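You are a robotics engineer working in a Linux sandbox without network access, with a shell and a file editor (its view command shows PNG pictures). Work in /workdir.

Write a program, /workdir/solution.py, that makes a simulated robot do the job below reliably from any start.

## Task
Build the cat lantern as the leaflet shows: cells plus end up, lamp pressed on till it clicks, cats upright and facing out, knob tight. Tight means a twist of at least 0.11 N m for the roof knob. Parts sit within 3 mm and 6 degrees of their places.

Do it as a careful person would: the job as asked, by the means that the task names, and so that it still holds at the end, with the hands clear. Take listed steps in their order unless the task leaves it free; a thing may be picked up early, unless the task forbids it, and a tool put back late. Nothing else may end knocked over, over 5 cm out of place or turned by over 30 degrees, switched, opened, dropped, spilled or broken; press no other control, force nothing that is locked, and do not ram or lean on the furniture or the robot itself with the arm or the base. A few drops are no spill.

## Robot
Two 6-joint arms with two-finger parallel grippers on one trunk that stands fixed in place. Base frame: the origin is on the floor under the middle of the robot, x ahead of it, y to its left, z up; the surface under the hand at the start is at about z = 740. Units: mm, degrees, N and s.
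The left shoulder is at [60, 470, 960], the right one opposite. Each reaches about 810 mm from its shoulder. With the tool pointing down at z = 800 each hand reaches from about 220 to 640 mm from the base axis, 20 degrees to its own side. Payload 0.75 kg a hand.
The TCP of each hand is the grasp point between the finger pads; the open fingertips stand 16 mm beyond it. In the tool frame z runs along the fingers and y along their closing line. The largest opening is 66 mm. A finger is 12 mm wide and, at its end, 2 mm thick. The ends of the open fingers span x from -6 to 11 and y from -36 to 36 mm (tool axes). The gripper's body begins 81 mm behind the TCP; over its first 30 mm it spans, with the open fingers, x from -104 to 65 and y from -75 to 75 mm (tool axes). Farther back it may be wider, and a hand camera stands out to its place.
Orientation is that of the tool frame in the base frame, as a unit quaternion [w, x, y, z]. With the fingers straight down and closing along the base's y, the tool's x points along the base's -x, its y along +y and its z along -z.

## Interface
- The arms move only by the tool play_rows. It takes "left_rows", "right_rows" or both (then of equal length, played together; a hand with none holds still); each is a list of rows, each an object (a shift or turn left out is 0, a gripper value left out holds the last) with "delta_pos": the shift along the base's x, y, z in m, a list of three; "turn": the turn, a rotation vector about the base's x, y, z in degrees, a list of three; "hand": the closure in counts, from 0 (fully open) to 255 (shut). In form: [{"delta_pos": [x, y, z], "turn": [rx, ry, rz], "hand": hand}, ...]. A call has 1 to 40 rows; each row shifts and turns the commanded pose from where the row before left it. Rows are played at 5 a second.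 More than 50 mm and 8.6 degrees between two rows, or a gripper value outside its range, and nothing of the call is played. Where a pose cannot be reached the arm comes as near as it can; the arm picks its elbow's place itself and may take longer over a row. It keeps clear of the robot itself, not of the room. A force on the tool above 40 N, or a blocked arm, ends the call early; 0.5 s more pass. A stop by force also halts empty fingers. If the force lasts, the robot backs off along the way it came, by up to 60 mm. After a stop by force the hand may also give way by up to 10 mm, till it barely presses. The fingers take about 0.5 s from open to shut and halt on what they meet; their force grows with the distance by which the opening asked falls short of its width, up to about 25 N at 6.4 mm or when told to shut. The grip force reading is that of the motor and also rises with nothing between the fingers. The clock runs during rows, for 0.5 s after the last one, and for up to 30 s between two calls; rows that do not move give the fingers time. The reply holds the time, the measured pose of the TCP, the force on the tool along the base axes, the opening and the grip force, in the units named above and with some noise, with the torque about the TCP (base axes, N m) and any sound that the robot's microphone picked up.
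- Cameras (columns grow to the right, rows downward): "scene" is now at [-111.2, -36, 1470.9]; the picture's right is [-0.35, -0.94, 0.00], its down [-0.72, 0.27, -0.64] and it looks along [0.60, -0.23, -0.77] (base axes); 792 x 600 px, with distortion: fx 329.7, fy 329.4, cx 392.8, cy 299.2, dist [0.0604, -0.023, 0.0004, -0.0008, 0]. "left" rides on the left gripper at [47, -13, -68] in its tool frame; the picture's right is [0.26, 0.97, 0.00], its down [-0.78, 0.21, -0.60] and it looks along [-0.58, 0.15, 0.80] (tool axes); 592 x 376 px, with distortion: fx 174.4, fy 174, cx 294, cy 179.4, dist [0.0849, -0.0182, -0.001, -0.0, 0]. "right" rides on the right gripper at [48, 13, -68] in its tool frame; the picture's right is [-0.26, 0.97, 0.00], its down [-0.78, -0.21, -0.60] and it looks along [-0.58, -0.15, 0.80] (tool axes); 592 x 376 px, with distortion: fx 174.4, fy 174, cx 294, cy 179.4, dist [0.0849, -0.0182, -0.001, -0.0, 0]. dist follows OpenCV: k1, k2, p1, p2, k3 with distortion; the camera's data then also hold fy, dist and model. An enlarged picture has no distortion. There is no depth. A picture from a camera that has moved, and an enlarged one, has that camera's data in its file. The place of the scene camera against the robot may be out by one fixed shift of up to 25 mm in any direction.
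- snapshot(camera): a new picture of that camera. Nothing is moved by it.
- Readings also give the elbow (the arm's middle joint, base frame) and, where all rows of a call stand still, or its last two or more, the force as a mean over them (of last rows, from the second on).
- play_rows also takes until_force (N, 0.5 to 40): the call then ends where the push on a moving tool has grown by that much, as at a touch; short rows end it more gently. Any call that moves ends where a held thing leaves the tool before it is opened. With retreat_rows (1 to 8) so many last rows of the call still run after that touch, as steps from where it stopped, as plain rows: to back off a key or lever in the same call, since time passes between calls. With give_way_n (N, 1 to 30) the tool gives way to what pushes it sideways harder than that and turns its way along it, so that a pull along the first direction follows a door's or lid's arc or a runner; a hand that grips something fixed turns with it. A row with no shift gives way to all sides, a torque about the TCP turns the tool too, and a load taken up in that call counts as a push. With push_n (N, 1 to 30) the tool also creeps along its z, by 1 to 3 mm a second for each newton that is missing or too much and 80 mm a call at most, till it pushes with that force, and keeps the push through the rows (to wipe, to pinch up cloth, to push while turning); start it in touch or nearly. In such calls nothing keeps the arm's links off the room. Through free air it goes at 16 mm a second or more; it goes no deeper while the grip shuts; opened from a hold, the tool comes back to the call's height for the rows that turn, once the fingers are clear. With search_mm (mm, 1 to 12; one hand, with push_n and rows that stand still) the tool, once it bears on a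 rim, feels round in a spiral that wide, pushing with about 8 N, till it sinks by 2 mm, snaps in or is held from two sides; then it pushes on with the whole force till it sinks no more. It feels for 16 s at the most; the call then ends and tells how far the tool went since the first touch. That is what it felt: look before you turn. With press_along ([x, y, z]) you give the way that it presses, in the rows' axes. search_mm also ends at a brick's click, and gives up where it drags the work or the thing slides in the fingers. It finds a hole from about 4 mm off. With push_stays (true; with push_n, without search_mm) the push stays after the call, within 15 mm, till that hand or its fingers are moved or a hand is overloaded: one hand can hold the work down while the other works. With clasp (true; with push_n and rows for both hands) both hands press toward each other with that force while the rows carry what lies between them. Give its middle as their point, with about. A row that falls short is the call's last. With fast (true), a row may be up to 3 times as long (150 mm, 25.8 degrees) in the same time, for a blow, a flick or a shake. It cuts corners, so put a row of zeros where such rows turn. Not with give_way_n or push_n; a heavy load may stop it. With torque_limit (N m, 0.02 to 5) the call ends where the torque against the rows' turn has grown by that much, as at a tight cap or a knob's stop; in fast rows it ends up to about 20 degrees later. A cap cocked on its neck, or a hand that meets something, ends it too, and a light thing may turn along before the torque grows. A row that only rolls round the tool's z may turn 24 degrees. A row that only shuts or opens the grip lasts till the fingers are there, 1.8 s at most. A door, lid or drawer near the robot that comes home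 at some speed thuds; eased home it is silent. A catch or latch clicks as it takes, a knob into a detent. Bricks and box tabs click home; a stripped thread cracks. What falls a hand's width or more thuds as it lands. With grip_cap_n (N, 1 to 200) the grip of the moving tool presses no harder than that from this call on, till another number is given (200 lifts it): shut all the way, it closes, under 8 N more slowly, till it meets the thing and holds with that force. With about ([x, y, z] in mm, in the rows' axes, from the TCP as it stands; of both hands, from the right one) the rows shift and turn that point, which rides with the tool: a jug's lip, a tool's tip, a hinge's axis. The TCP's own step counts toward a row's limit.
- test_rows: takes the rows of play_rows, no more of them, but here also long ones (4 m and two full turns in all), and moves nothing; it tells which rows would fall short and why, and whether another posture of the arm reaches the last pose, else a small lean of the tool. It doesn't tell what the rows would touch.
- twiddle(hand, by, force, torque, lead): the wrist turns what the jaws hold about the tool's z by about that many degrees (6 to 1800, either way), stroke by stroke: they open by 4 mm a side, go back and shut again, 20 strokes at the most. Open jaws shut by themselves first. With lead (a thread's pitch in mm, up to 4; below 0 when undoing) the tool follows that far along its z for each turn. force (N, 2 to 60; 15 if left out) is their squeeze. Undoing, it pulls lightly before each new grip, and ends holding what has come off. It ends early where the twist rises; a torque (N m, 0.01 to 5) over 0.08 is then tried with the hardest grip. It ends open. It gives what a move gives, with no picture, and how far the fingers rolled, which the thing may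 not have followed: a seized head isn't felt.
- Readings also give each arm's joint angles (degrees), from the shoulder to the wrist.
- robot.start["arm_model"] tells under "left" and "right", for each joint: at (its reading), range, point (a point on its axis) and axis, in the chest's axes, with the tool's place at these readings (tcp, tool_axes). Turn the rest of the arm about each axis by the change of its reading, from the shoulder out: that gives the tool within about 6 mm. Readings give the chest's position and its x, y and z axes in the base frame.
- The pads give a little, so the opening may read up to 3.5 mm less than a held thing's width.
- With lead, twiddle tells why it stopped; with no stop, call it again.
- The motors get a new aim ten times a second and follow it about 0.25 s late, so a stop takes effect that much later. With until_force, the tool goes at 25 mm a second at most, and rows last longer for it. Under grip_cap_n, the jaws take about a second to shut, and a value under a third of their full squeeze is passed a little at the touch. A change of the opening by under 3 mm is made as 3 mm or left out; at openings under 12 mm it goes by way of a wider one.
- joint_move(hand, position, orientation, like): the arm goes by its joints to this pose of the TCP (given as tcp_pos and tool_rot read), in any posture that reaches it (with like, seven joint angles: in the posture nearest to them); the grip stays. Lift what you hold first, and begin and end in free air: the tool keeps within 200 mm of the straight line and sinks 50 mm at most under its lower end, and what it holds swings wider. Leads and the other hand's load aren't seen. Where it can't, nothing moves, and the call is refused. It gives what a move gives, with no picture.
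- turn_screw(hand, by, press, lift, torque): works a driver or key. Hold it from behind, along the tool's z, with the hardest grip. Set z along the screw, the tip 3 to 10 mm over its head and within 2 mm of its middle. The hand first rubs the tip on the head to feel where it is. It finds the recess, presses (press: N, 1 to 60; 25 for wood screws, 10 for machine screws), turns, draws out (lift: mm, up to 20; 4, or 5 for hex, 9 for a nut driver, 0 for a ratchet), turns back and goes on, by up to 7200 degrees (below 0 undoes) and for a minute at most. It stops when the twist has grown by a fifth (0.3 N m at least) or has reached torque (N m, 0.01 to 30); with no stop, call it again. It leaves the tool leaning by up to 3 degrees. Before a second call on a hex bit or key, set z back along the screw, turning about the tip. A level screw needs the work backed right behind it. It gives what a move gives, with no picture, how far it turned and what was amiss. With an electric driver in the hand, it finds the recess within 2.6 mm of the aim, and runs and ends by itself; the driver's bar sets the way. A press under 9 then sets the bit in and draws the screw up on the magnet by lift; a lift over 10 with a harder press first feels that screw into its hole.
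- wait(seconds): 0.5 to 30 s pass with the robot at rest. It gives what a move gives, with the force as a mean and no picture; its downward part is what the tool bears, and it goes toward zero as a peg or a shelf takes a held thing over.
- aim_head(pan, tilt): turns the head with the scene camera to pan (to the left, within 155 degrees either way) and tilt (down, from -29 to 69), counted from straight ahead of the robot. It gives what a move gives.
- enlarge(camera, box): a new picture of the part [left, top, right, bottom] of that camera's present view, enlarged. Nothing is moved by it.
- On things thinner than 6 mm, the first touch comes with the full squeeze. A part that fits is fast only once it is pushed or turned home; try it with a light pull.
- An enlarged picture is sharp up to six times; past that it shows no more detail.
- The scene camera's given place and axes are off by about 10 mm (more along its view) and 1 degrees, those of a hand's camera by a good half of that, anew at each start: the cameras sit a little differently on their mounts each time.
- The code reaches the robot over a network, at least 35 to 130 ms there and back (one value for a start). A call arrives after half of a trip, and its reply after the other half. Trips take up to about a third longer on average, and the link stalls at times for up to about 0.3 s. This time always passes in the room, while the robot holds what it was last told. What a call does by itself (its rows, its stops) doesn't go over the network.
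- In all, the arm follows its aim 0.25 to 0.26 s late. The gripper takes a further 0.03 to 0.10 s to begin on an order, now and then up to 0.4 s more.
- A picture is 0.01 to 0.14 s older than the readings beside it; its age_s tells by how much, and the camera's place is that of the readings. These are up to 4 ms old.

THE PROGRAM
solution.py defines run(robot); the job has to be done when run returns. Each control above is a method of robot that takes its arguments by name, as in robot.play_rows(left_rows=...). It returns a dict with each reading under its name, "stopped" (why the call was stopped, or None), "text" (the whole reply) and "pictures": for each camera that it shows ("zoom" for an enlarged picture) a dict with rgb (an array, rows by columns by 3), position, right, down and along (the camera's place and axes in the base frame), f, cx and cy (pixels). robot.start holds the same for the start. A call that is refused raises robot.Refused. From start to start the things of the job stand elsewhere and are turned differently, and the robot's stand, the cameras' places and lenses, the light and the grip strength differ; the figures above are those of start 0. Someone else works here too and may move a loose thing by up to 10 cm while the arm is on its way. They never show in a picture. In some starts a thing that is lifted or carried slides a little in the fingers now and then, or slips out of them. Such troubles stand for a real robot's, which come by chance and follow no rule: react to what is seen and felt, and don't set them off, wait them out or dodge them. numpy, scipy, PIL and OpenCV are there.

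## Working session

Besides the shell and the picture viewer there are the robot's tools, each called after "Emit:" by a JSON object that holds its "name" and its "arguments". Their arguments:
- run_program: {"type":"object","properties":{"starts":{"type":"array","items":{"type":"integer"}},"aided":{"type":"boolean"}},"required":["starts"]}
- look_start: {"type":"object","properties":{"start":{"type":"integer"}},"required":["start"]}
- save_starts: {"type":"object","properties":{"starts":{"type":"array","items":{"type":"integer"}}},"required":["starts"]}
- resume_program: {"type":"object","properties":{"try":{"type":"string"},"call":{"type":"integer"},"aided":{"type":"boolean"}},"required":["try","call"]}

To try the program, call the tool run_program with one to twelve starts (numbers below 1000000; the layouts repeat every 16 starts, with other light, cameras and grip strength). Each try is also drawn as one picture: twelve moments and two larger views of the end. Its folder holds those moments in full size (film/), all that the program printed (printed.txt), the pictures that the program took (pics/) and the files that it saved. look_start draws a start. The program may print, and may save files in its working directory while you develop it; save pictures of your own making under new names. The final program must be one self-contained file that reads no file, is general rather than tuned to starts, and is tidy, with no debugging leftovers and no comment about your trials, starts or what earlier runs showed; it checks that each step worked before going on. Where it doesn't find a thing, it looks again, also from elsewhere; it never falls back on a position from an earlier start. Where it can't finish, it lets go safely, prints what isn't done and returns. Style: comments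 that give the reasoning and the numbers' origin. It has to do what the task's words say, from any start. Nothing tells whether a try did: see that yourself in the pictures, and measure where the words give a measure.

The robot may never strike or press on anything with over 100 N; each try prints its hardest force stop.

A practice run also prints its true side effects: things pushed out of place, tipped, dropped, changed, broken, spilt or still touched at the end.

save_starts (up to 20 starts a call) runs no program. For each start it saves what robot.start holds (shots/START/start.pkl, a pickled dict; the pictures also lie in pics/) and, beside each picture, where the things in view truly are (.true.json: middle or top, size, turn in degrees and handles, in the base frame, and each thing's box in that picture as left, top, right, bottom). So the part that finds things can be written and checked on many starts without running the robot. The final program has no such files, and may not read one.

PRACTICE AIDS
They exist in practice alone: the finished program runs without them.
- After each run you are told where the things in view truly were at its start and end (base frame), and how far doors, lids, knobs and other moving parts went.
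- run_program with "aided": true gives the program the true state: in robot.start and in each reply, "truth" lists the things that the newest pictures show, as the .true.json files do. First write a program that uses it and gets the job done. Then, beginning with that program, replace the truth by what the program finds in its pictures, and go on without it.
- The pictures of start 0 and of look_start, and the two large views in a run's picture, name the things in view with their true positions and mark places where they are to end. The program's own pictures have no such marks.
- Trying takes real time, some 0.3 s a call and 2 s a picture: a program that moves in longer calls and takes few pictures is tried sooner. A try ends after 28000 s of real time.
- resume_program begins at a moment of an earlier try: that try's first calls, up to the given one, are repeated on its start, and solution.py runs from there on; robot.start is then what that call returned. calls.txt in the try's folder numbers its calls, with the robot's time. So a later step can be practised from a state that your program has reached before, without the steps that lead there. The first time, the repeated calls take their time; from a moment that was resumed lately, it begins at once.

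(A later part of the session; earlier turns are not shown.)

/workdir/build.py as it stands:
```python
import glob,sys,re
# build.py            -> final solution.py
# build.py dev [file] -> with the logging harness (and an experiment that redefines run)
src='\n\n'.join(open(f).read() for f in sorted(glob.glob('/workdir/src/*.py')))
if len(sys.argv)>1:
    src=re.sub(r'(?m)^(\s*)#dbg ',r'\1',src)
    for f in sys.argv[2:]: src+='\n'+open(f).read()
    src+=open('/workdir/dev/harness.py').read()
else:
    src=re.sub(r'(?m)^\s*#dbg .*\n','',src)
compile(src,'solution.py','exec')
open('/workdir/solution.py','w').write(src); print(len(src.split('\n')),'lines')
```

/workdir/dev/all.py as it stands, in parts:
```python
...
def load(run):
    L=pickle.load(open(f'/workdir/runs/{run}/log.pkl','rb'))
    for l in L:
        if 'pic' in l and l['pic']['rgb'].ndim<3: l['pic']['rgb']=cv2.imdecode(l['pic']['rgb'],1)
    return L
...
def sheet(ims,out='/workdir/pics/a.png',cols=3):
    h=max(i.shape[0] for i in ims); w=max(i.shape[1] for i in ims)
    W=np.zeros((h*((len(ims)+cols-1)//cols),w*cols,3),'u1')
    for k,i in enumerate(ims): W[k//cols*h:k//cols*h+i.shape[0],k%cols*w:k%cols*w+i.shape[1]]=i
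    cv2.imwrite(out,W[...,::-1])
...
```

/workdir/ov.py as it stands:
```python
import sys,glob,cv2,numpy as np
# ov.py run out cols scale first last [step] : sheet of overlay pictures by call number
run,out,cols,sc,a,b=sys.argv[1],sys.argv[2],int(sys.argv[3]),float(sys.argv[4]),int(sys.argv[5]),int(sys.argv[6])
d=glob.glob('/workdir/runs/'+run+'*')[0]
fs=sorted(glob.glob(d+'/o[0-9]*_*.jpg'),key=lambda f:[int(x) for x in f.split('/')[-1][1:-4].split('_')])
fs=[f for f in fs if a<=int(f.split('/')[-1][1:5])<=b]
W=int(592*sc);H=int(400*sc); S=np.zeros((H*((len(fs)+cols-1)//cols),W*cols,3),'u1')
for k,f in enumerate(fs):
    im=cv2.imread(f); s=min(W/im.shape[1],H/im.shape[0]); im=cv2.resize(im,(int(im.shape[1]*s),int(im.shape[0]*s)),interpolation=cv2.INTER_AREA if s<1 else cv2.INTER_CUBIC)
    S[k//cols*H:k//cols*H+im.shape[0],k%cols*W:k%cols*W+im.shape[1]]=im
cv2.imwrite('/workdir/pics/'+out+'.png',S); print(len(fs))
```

View /workdir/pics/a.png

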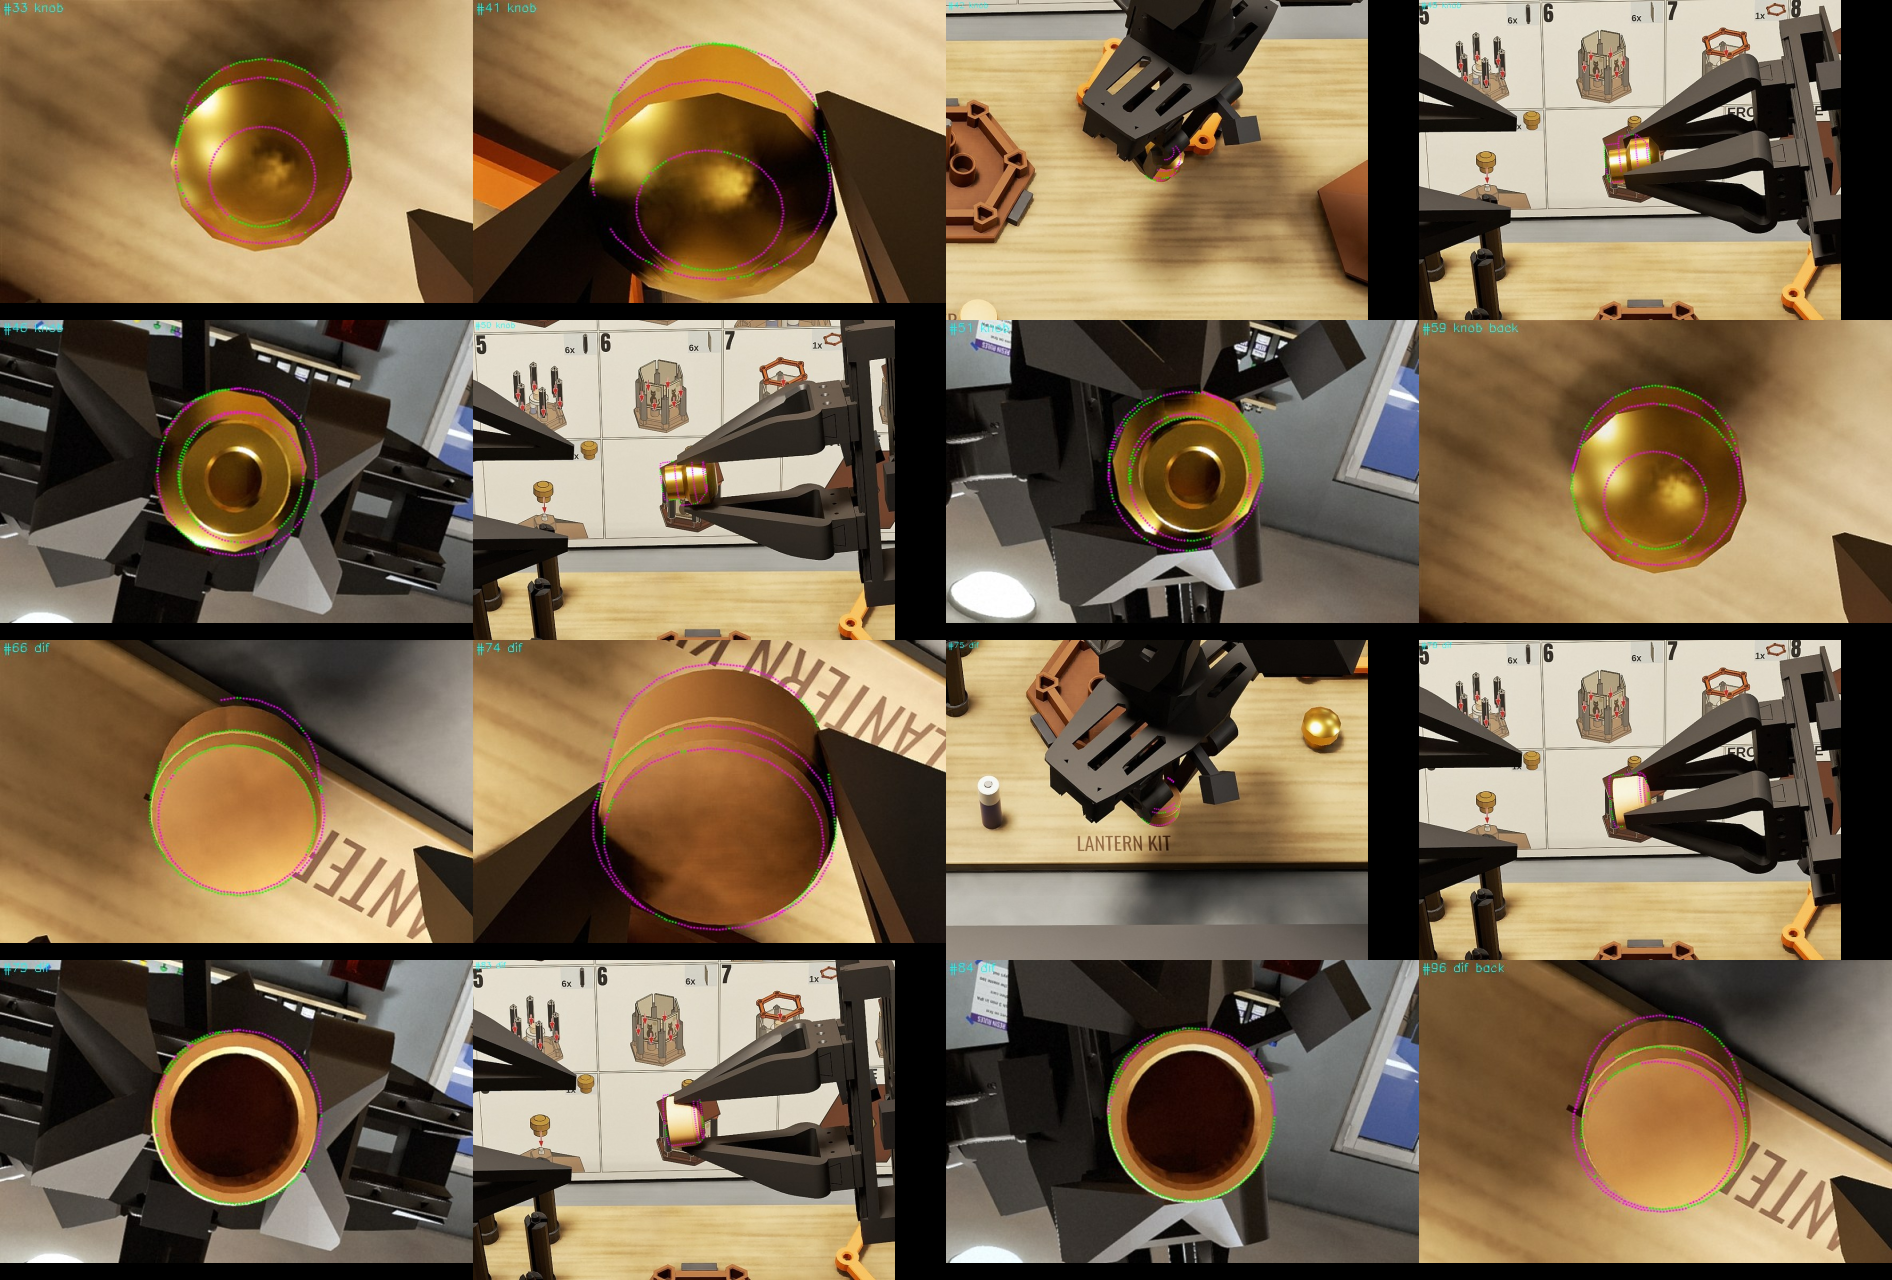

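View /workdir/pics/b.png

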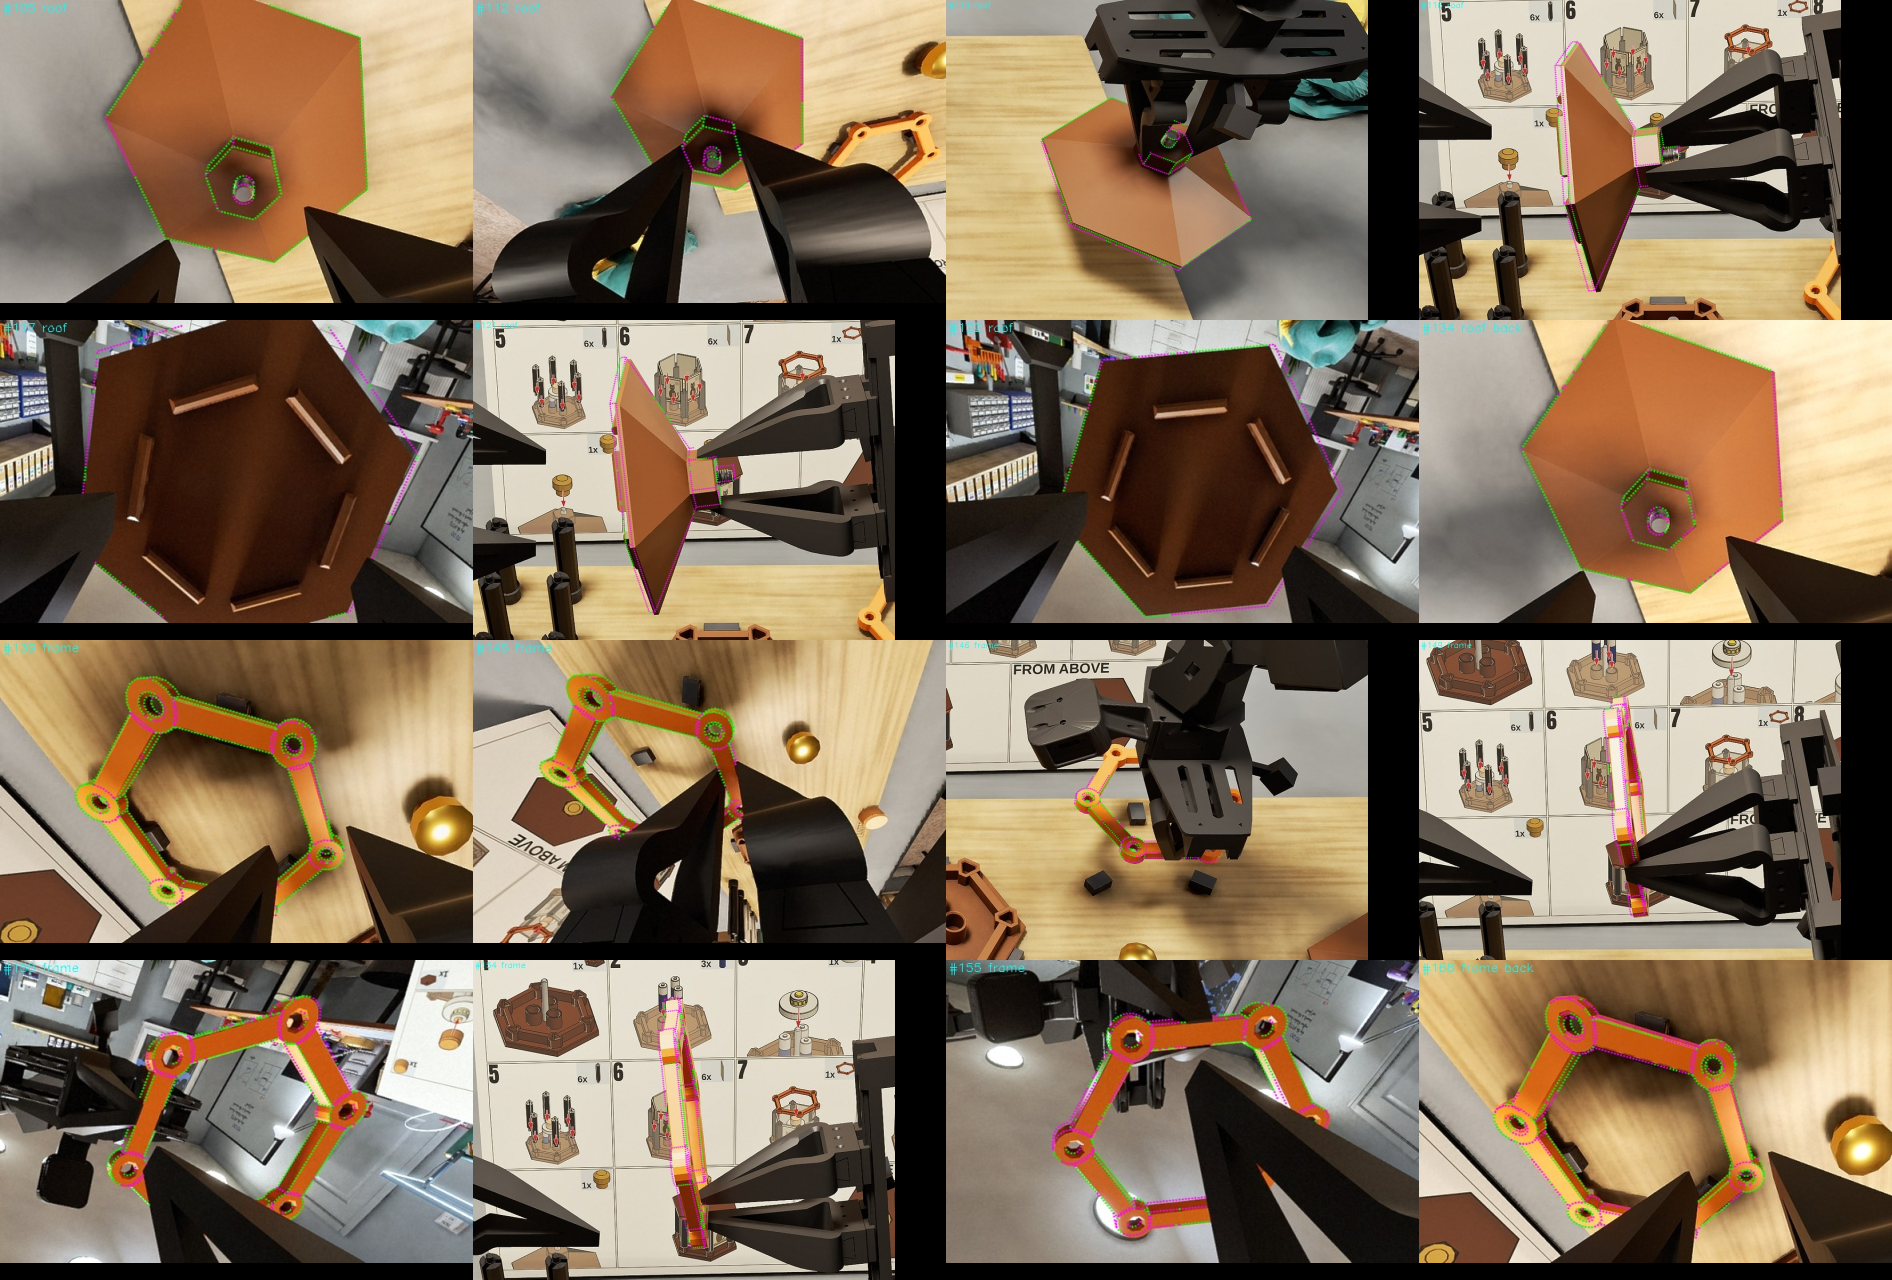

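View /workdir/pics/c.png

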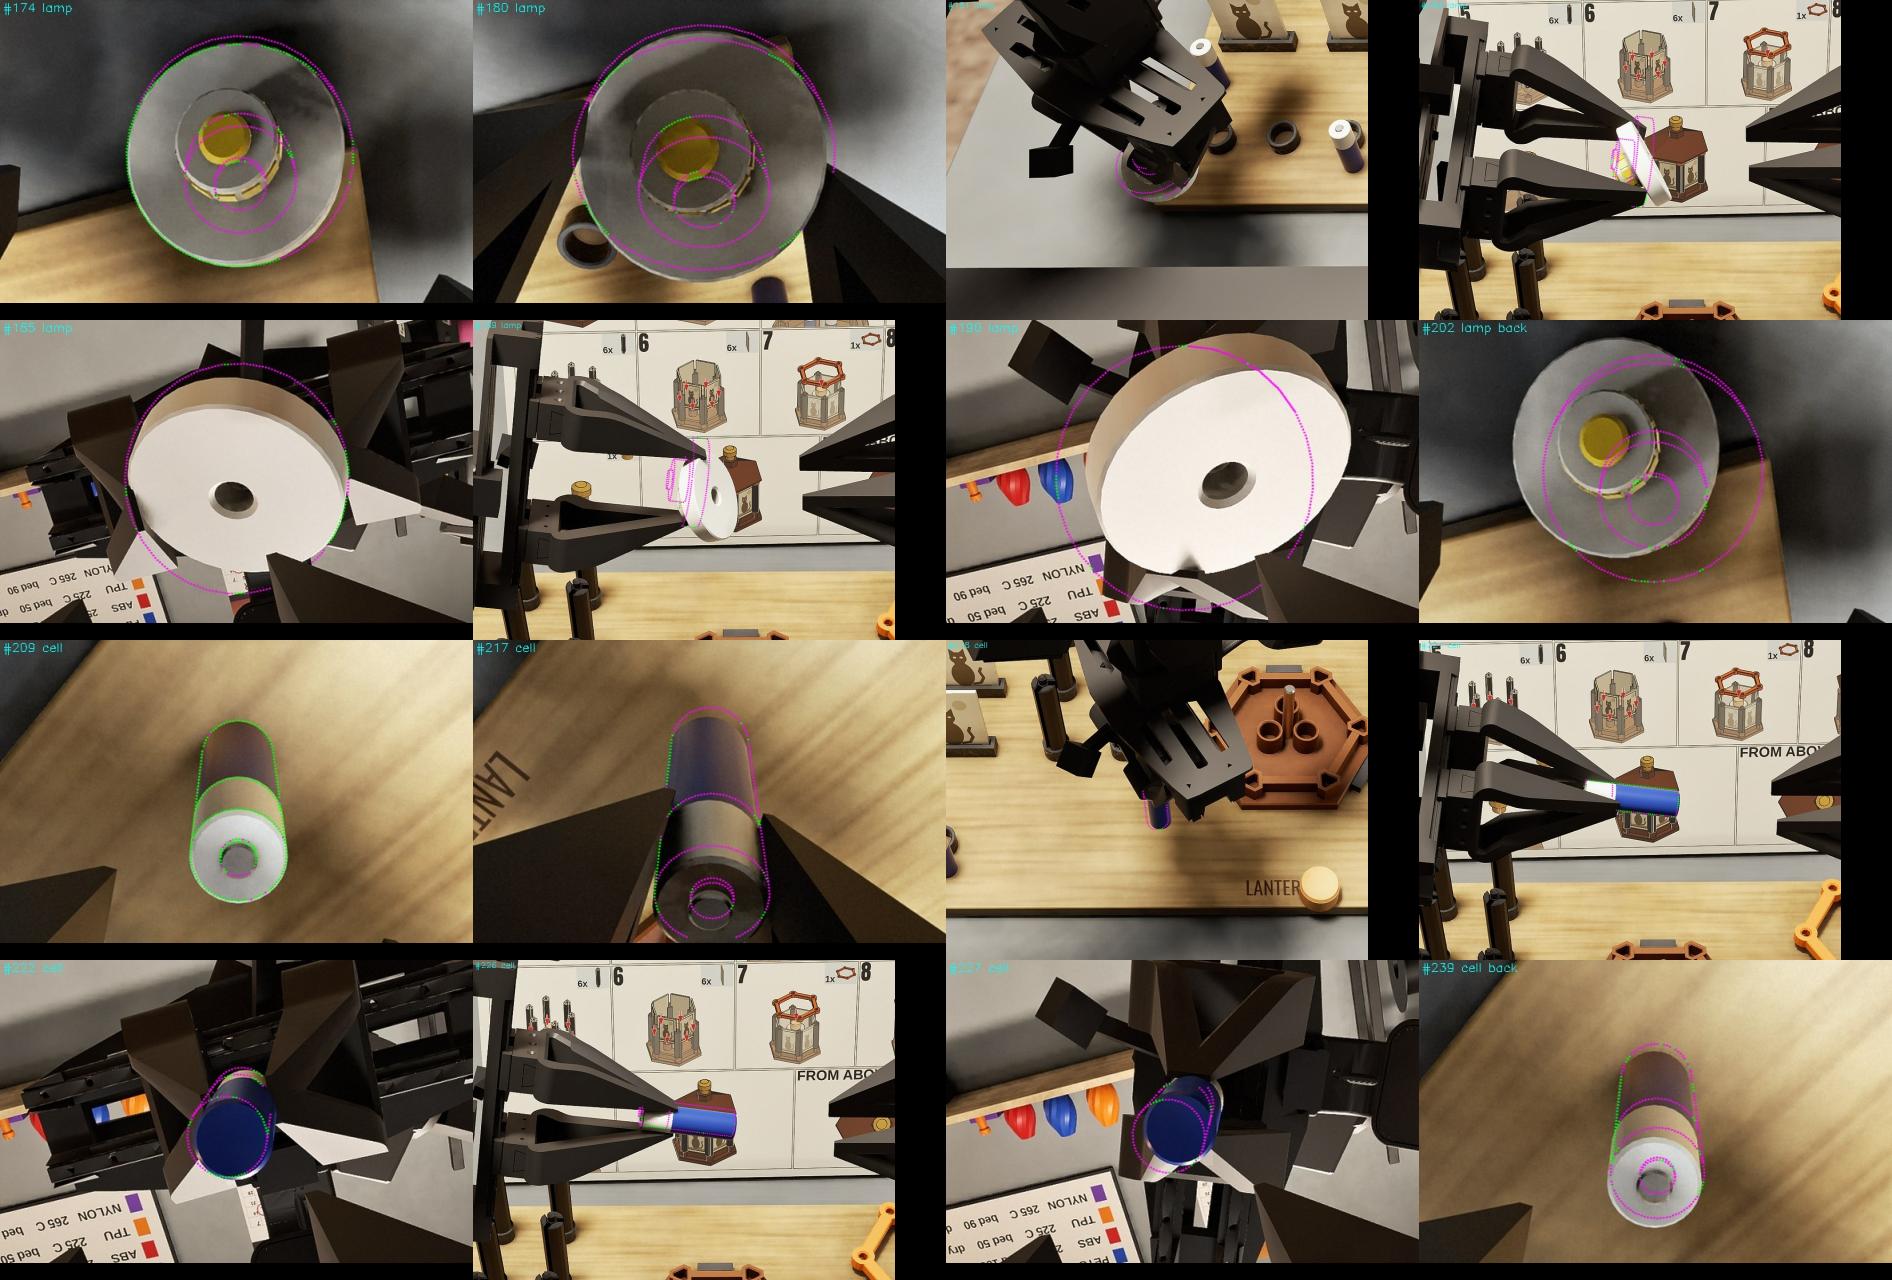

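View /workdir/pics/d.png

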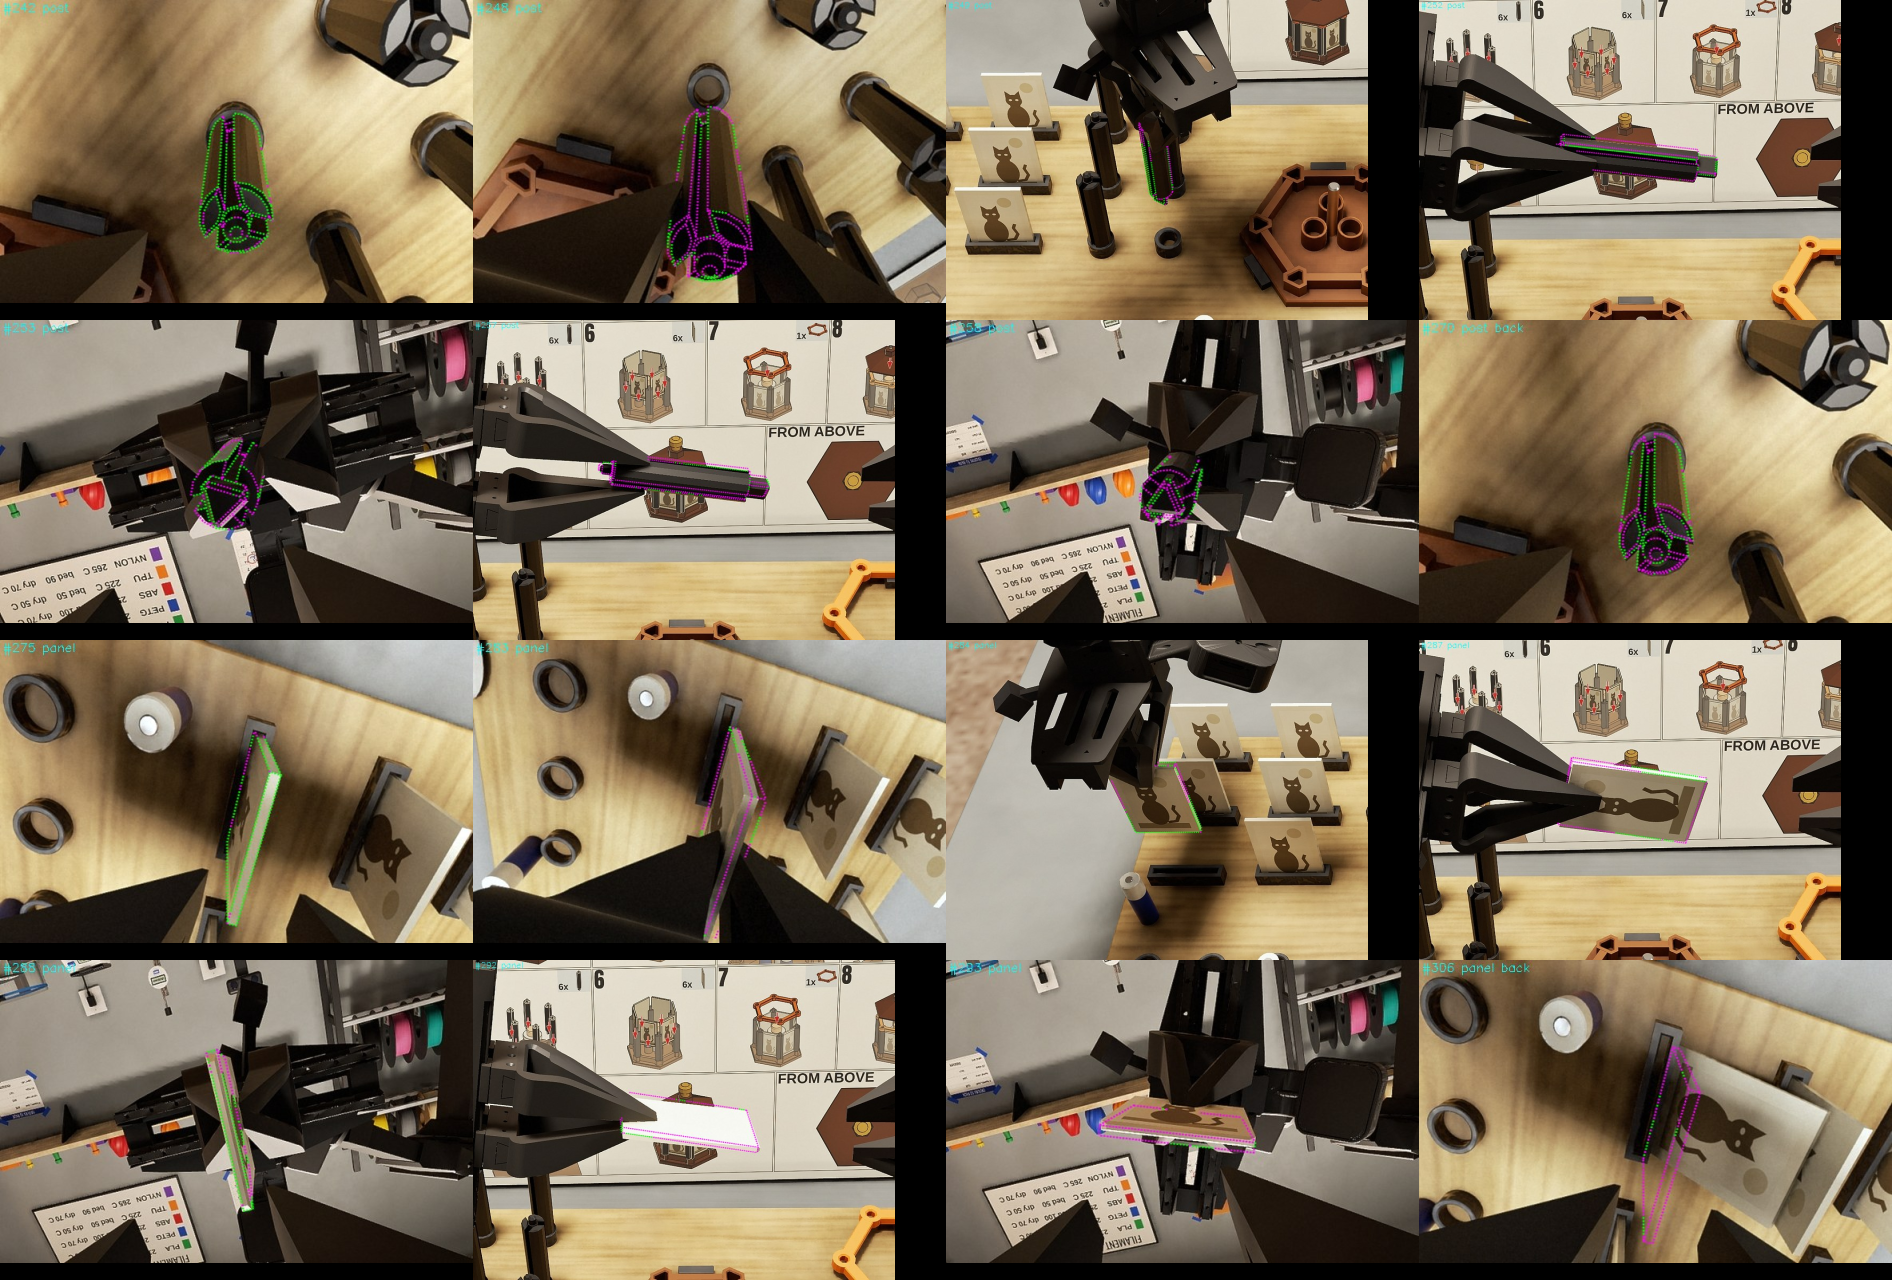

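```bash
cd /workdir
mkdir -p keep; cp -r runs/007_start10 keep/; cd dev; cat >> all.py <<'E'
def rundir(run):
    return (glob.glob(f'/workdir/keep/{run}*')+glob.glob(f'/workdir/runs/{run}*'))[0]
class Log:
    def __init__(s,run):
        s.d=rundir(run); s.all=pickle.load(open(s.d+'/log.pkl','rb')); s.start=s.all[0][2]
        s.calls=[l for l in s.all if l[0]!='note']; s.notes=[l[1] for l in s.all if l[0]=='note']
    def pic(s,n):
        p=s.calls[n][2]['pictures']['zoom']; return dict(p,rgb=cv2.imread(s.d+'/pics/%03d_zoom.png'%n)[...,::-1].copy())
E
cat > b8.py <<'E'
from all import *
L=Log('007'); print([(n['tag'],n['n'],L.calls[n['n']][1]['camera'][0]) for n in L.notes])
def crop(n,k=2.2):
    im=L.pic(n)['rgb']; h,w=im.shape[:2]
    if w>700: im=cv2.resize(im[h//2-85:h//2+85,w//2-135:w//2+135],(592,376),interpolation=cv2.INTER_CUBIC)
    im=(255*(im/255.)**.75).astype('u1'); cv2.putText(im,str(n),(3,14),0,.5,(0,255,255),1); return im
sheet([crop(n) for n in(27,29,45,50,61,78,171,184,189,252,253,257,258,287,121)],cols=3)
E
python b8.py
```

```text
[('knob_rest', 28, 'r'), ('knob_rest', 30, 'r'), ('knob_pre', 33, 'r'), ('knob_held', 41, 'r'), ('knob_held', 42, 's'), ('knob_air', 45, 's'), ('knob_air', 46, 'l'), ('knob_air', 47, 'r'), ('knob_air', 50, 's'), ('knob_air', 51, 'l'), ('knob_air', 52, 'r'), ('dif_rest', 61, 'r'), ('dif_pre', 66, 'r'), ('dif_held', 74, 'r'), ('dif_held', 75, 's'), ('dif_air', 78, 's'), ('dif_air', 79, 'l'), ('dif_air', 80, 'r'), ('dif_air', 83, 's'), ('dif_air', 84, 'l'), ('dif_air', 85, 'r'), ('roof_rest', 98, 'r'), ('roof_rest', 100, 'r'), ('roof_pre', 105, 'r'), ('roof_held', 112, 'r'), ('roof_held', 113, 's'), ('roof_air', 116, 's'), ('roof_air', 117, 'l'), ('roof_air', 118, 'r'), ('roof_air', 121, 's'), ('roof_air', 122, 'l'), ('roof_air',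 123, 'r'), ('frame_pre', 139, 'r'), ('frame_held', 145, 'r'), ('frame_held', 146, 's'), ('frame_air', 149, 's'), ('frame_air', 150, 'l'), ('frame_air', 151, 'r'), ('frame_air', 154, 's'), ('frame_air', 155, 'l'), ('frame_air', 156, 'r'), ('lamp_pre', 174, 'l'), ('lamp_held', 180, 'l'), ('lamp_held', 181, 's'), ('lamp_air', 184, 's'), ('lamp_air', 185, 'r'), ('lamp_air', 186, 'l'), ('lamp_air', 189, 's'), ('lamp_air', 190, 'r'), ('lamp_air', 191, 'l'), ('cell_rest', 204, 'l'), ('cell_pre', 209, 'l'), ('cell_held', 217, 'l'), ('cell_held', 218, 's'), ('cell_air', 221, 's'), ('cell_air', 222, 'r'), ('cell_air', 223, 'l'), ('cell_air', 226, 's'), ('cell_air', 227, 'r'), ('cell_air', 228, 'l'), ('post_pre', 242, 'l'), ('post_held', 248, 'l'), ('post_held', 249, 's'), ('post_air', 252, 's'), ('post_air', 253, 'r'), ('post_air', 254, 'l'), ('post_air', 257, 's'), ('post_air', 258, 'r'), ('post_air', 259, 'l'), ('panel_pre', 275, 'l'), ('panel_held', 283, 'l'), ('panel_held', 284, 's'), ('panel_air', 287, 's'), ('panel_air', 288, 'r'), ('panel_air', 289, 'l'), ('panel_air', 292, 's'), ('panel_air', 293, 'r'), ('panel_air', 294, 'l')]Traceback (most recent call last):
  File "/workdir/dev/b8.py", line 7, in <module>
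    sheet([crop(n) for n in(27,29,45,50,61,78,171,184,189,252,253,257,258,287,121)],cols=3)
           ~~~~^^^
  File "/workdir/dev/b8.py", line 4, in crop
    im=L.pic(n)['rgb']; h,w=im.shape[:2]
       ~~~~~^^^
  File "/workdir/dev/all.py", line 34, in pic
    p=s.calls[n][2]['pictures']['zoom']; return dict(p,rgb=cv2.imread(s.d+'/pics/%03d_zoom.png'%n)[...,::-1].copy())
      ~~~~~~~~~~~~~~~~~~~~~~~~~^^^^^^^^
KeyError: 'zoom'
```

```bash
cd /workdir && ls -la . src dev keep && wc -l src/*.py
```

```text
.:
total 112
drwxr-xr-x  9 agent agent  4096 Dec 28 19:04 .
drwxr-xr-x 22 root  root   4096 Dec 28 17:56 ..
-rw-r--r--  1 agent agent   561 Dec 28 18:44 build.py
drwxr-xr-x  2 agent agent  4096 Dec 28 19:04 dev
drwxr-xr-x  3 agent agent  4096 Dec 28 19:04 keep
-rw-r--r--  1 agent agent   580 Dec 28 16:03 mont.py
-rw-r--r--  1 agent agent   850 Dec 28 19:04 ov.py
drwxr-xr-x  2 agent agent  4096 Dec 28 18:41 pics
drwxr-xr-x 10 agent agent  4096 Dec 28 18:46 runs
drwxr-xr-x 18 agent agent  4096 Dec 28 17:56 shots
-rw-r--r--  1 agent agent   516 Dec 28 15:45 show_truth.py
-rw-r--r--  1 agent agent 56932 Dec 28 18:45 solution.py
drwxr-xr-x  2 agent agent  4096 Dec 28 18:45 src
drwxr-xr-x  3 agent agent  4096 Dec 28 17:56 start0

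dev:
total 1080
drwxr-xr-x 2 agent agent   4096 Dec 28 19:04 .
drwxr-xr-x 9 agent agent   4096 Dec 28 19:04 ..
-rw-r--r-- 1 agent agent    422 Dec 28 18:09 a1.py
-rw-r--r-- 1 agent agent   1149 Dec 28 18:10 a2.py
-rw-r--r-- 1 agent agent   2241 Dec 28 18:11 a3.py
-rw-r--r-- 1 agent agent   1284 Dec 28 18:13 a4.py
-rw-r--r-- 1 agent agent    269 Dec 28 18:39 a5.py
-rw-r--r-- 1 agent agent   1730 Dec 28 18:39 a6.py
-rw-r--r-- 1 agent agent   2193 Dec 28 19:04 all.py
-rw-r--r-- 1 agent agent   1524 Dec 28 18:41 arms.pkl
-rw-r--r-- 1 agent agent    464 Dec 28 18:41 b1.py
-rw-r--r-- 1 agent agent    974 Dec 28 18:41 b2.py
-rw-r--r-- 1 agent agent    611 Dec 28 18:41 b3.py
-rw-r--r-- 1 agent agent   1149 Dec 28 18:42 b4.py
-rw-r--r-- 1 agent agent   1543 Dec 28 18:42 b5.py
-rw-r--r-- 1 agent agent    299 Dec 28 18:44 b6.py
-rw-r--r-- 1 agent agent    486 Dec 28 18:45 b7.py
-rw-r--r-- 1 agent agent    465 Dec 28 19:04 b8.py
-rw-r--r-- 1 agent agent    421 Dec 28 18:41 bund.py
-rw-r--r-- 1 agent agent   2638 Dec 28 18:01 bundle.py
-rw-r--r-- 1 agent agent 964166 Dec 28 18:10 cal.pkl
-rw-r--r-- 1 agent agent   1445 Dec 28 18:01 cams.pkl
-rw-r--r-- 1 agent agent   2051 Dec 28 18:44 harness.py
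-rw-r--r-- 1 agent agent   3981 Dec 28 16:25 k.py
-rw-r--r-- 1 agent agent   1873 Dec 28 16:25 kin0.py
-rw-r--r-- 1 agent agent    660 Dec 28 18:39 ld.py
-rw-r--r-- 1 agent agent    819 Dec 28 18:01 m1.py
-rw-r--r-- 1 agent agent   1063 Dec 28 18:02 m2.py
-rw-r--r-- 1 agent agent    822 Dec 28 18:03 m3.py
-rw-r--r-- 1 agent agent    969 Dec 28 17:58 meas.py
-rw-r--r-- 1 agent agent   3176 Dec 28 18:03 p1.pkl
-rw-r--r-- 1 agent agent   4572 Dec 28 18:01 pm.py
-rw-r--r-- 1 agent agent   2108 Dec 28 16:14 x0.py
-rw-r--r-- 1 agent agent   3834 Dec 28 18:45 x1.py

keep:
total 12
drwxr-xr-x 3 agent agent 4096 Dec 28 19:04 .
drwxr-xr-x 9 agent agent 4096 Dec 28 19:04 ..
drwxr-xr-x 4 agent agent 4096 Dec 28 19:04 007_start10

src:
total 72
drwxr-xr-x 2 agent agent  4096 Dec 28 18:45 .
drwxr-xr-x 9 agent agent  4096 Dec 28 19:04 ..
-rw-r--r-- 1 agent agent  5027 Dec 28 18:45 10_geometry.py
-rw-r--r-- 1 agent agent  3890 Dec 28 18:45 20_shapes.py
-rw-r--r-- 1 agent agent  1565 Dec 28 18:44 25_gripper.py
-rw-r--r-- 1 agent agent 13951 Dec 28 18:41 30_vision.py
-rw-r--r-- 1 agent agent  3377 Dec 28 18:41 35_plan_view.py
-rw-r--r-- 1 agent agent  3147 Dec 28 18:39 40_arm.py
-rw-r--r-- 1 agent agent  8190 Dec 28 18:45 45_hand.py
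-rw-r--r-- 1 agent agent  3161 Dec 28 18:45 50_room.py
-rw-r--r-- 1 agent agent  8737 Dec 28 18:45 60_bench.py
  153 src/10_geometry.py
   60 src/20_shapes.py
   27 src/25_gripper.py
  268 src/30_vision.py
   64 src/35_plan_view.py
   63 src/40_arm.py
  165 src/45_hand.py
   63 src/50_room.py
  165 src/60_bench.py
 1028 total
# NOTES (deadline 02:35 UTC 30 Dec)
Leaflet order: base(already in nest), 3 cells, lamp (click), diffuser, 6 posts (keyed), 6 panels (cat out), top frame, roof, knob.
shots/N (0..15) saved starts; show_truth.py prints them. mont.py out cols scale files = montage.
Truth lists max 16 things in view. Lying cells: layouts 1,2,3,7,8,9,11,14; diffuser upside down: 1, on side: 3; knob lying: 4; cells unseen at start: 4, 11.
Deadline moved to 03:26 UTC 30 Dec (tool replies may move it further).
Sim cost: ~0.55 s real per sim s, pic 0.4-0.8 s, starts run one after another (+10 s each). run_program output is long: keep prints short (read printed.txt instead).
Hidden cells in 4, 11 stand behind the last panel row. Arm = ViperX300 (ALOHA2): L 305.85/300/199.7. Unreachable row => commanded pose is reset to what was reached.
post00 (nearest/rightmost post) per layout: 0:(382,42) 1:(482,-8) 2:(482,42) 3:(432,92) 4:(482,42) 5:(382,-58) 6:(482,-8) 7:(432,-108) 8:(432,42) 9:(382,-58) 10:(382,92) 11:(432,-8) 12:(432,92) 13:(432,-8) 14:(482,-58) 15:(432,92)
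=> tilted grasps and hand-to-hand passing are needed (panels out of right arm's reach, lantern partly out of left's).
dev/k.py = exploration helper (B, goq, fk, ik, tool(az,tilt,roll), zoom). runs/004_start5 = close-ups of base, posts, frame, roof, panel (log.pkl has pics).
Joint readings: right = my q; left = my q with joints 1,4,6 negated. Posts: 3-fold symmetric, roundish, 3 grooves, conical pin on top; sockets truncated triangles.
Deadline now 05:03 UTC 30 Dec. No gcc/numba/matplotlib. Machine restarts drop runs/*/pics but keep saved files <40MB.
Plan: src/*.py concatenated by build.py into solution.py. World frame = lantern base centre on board top. Model-based edge fitting (meshes), online arm calibration.
```

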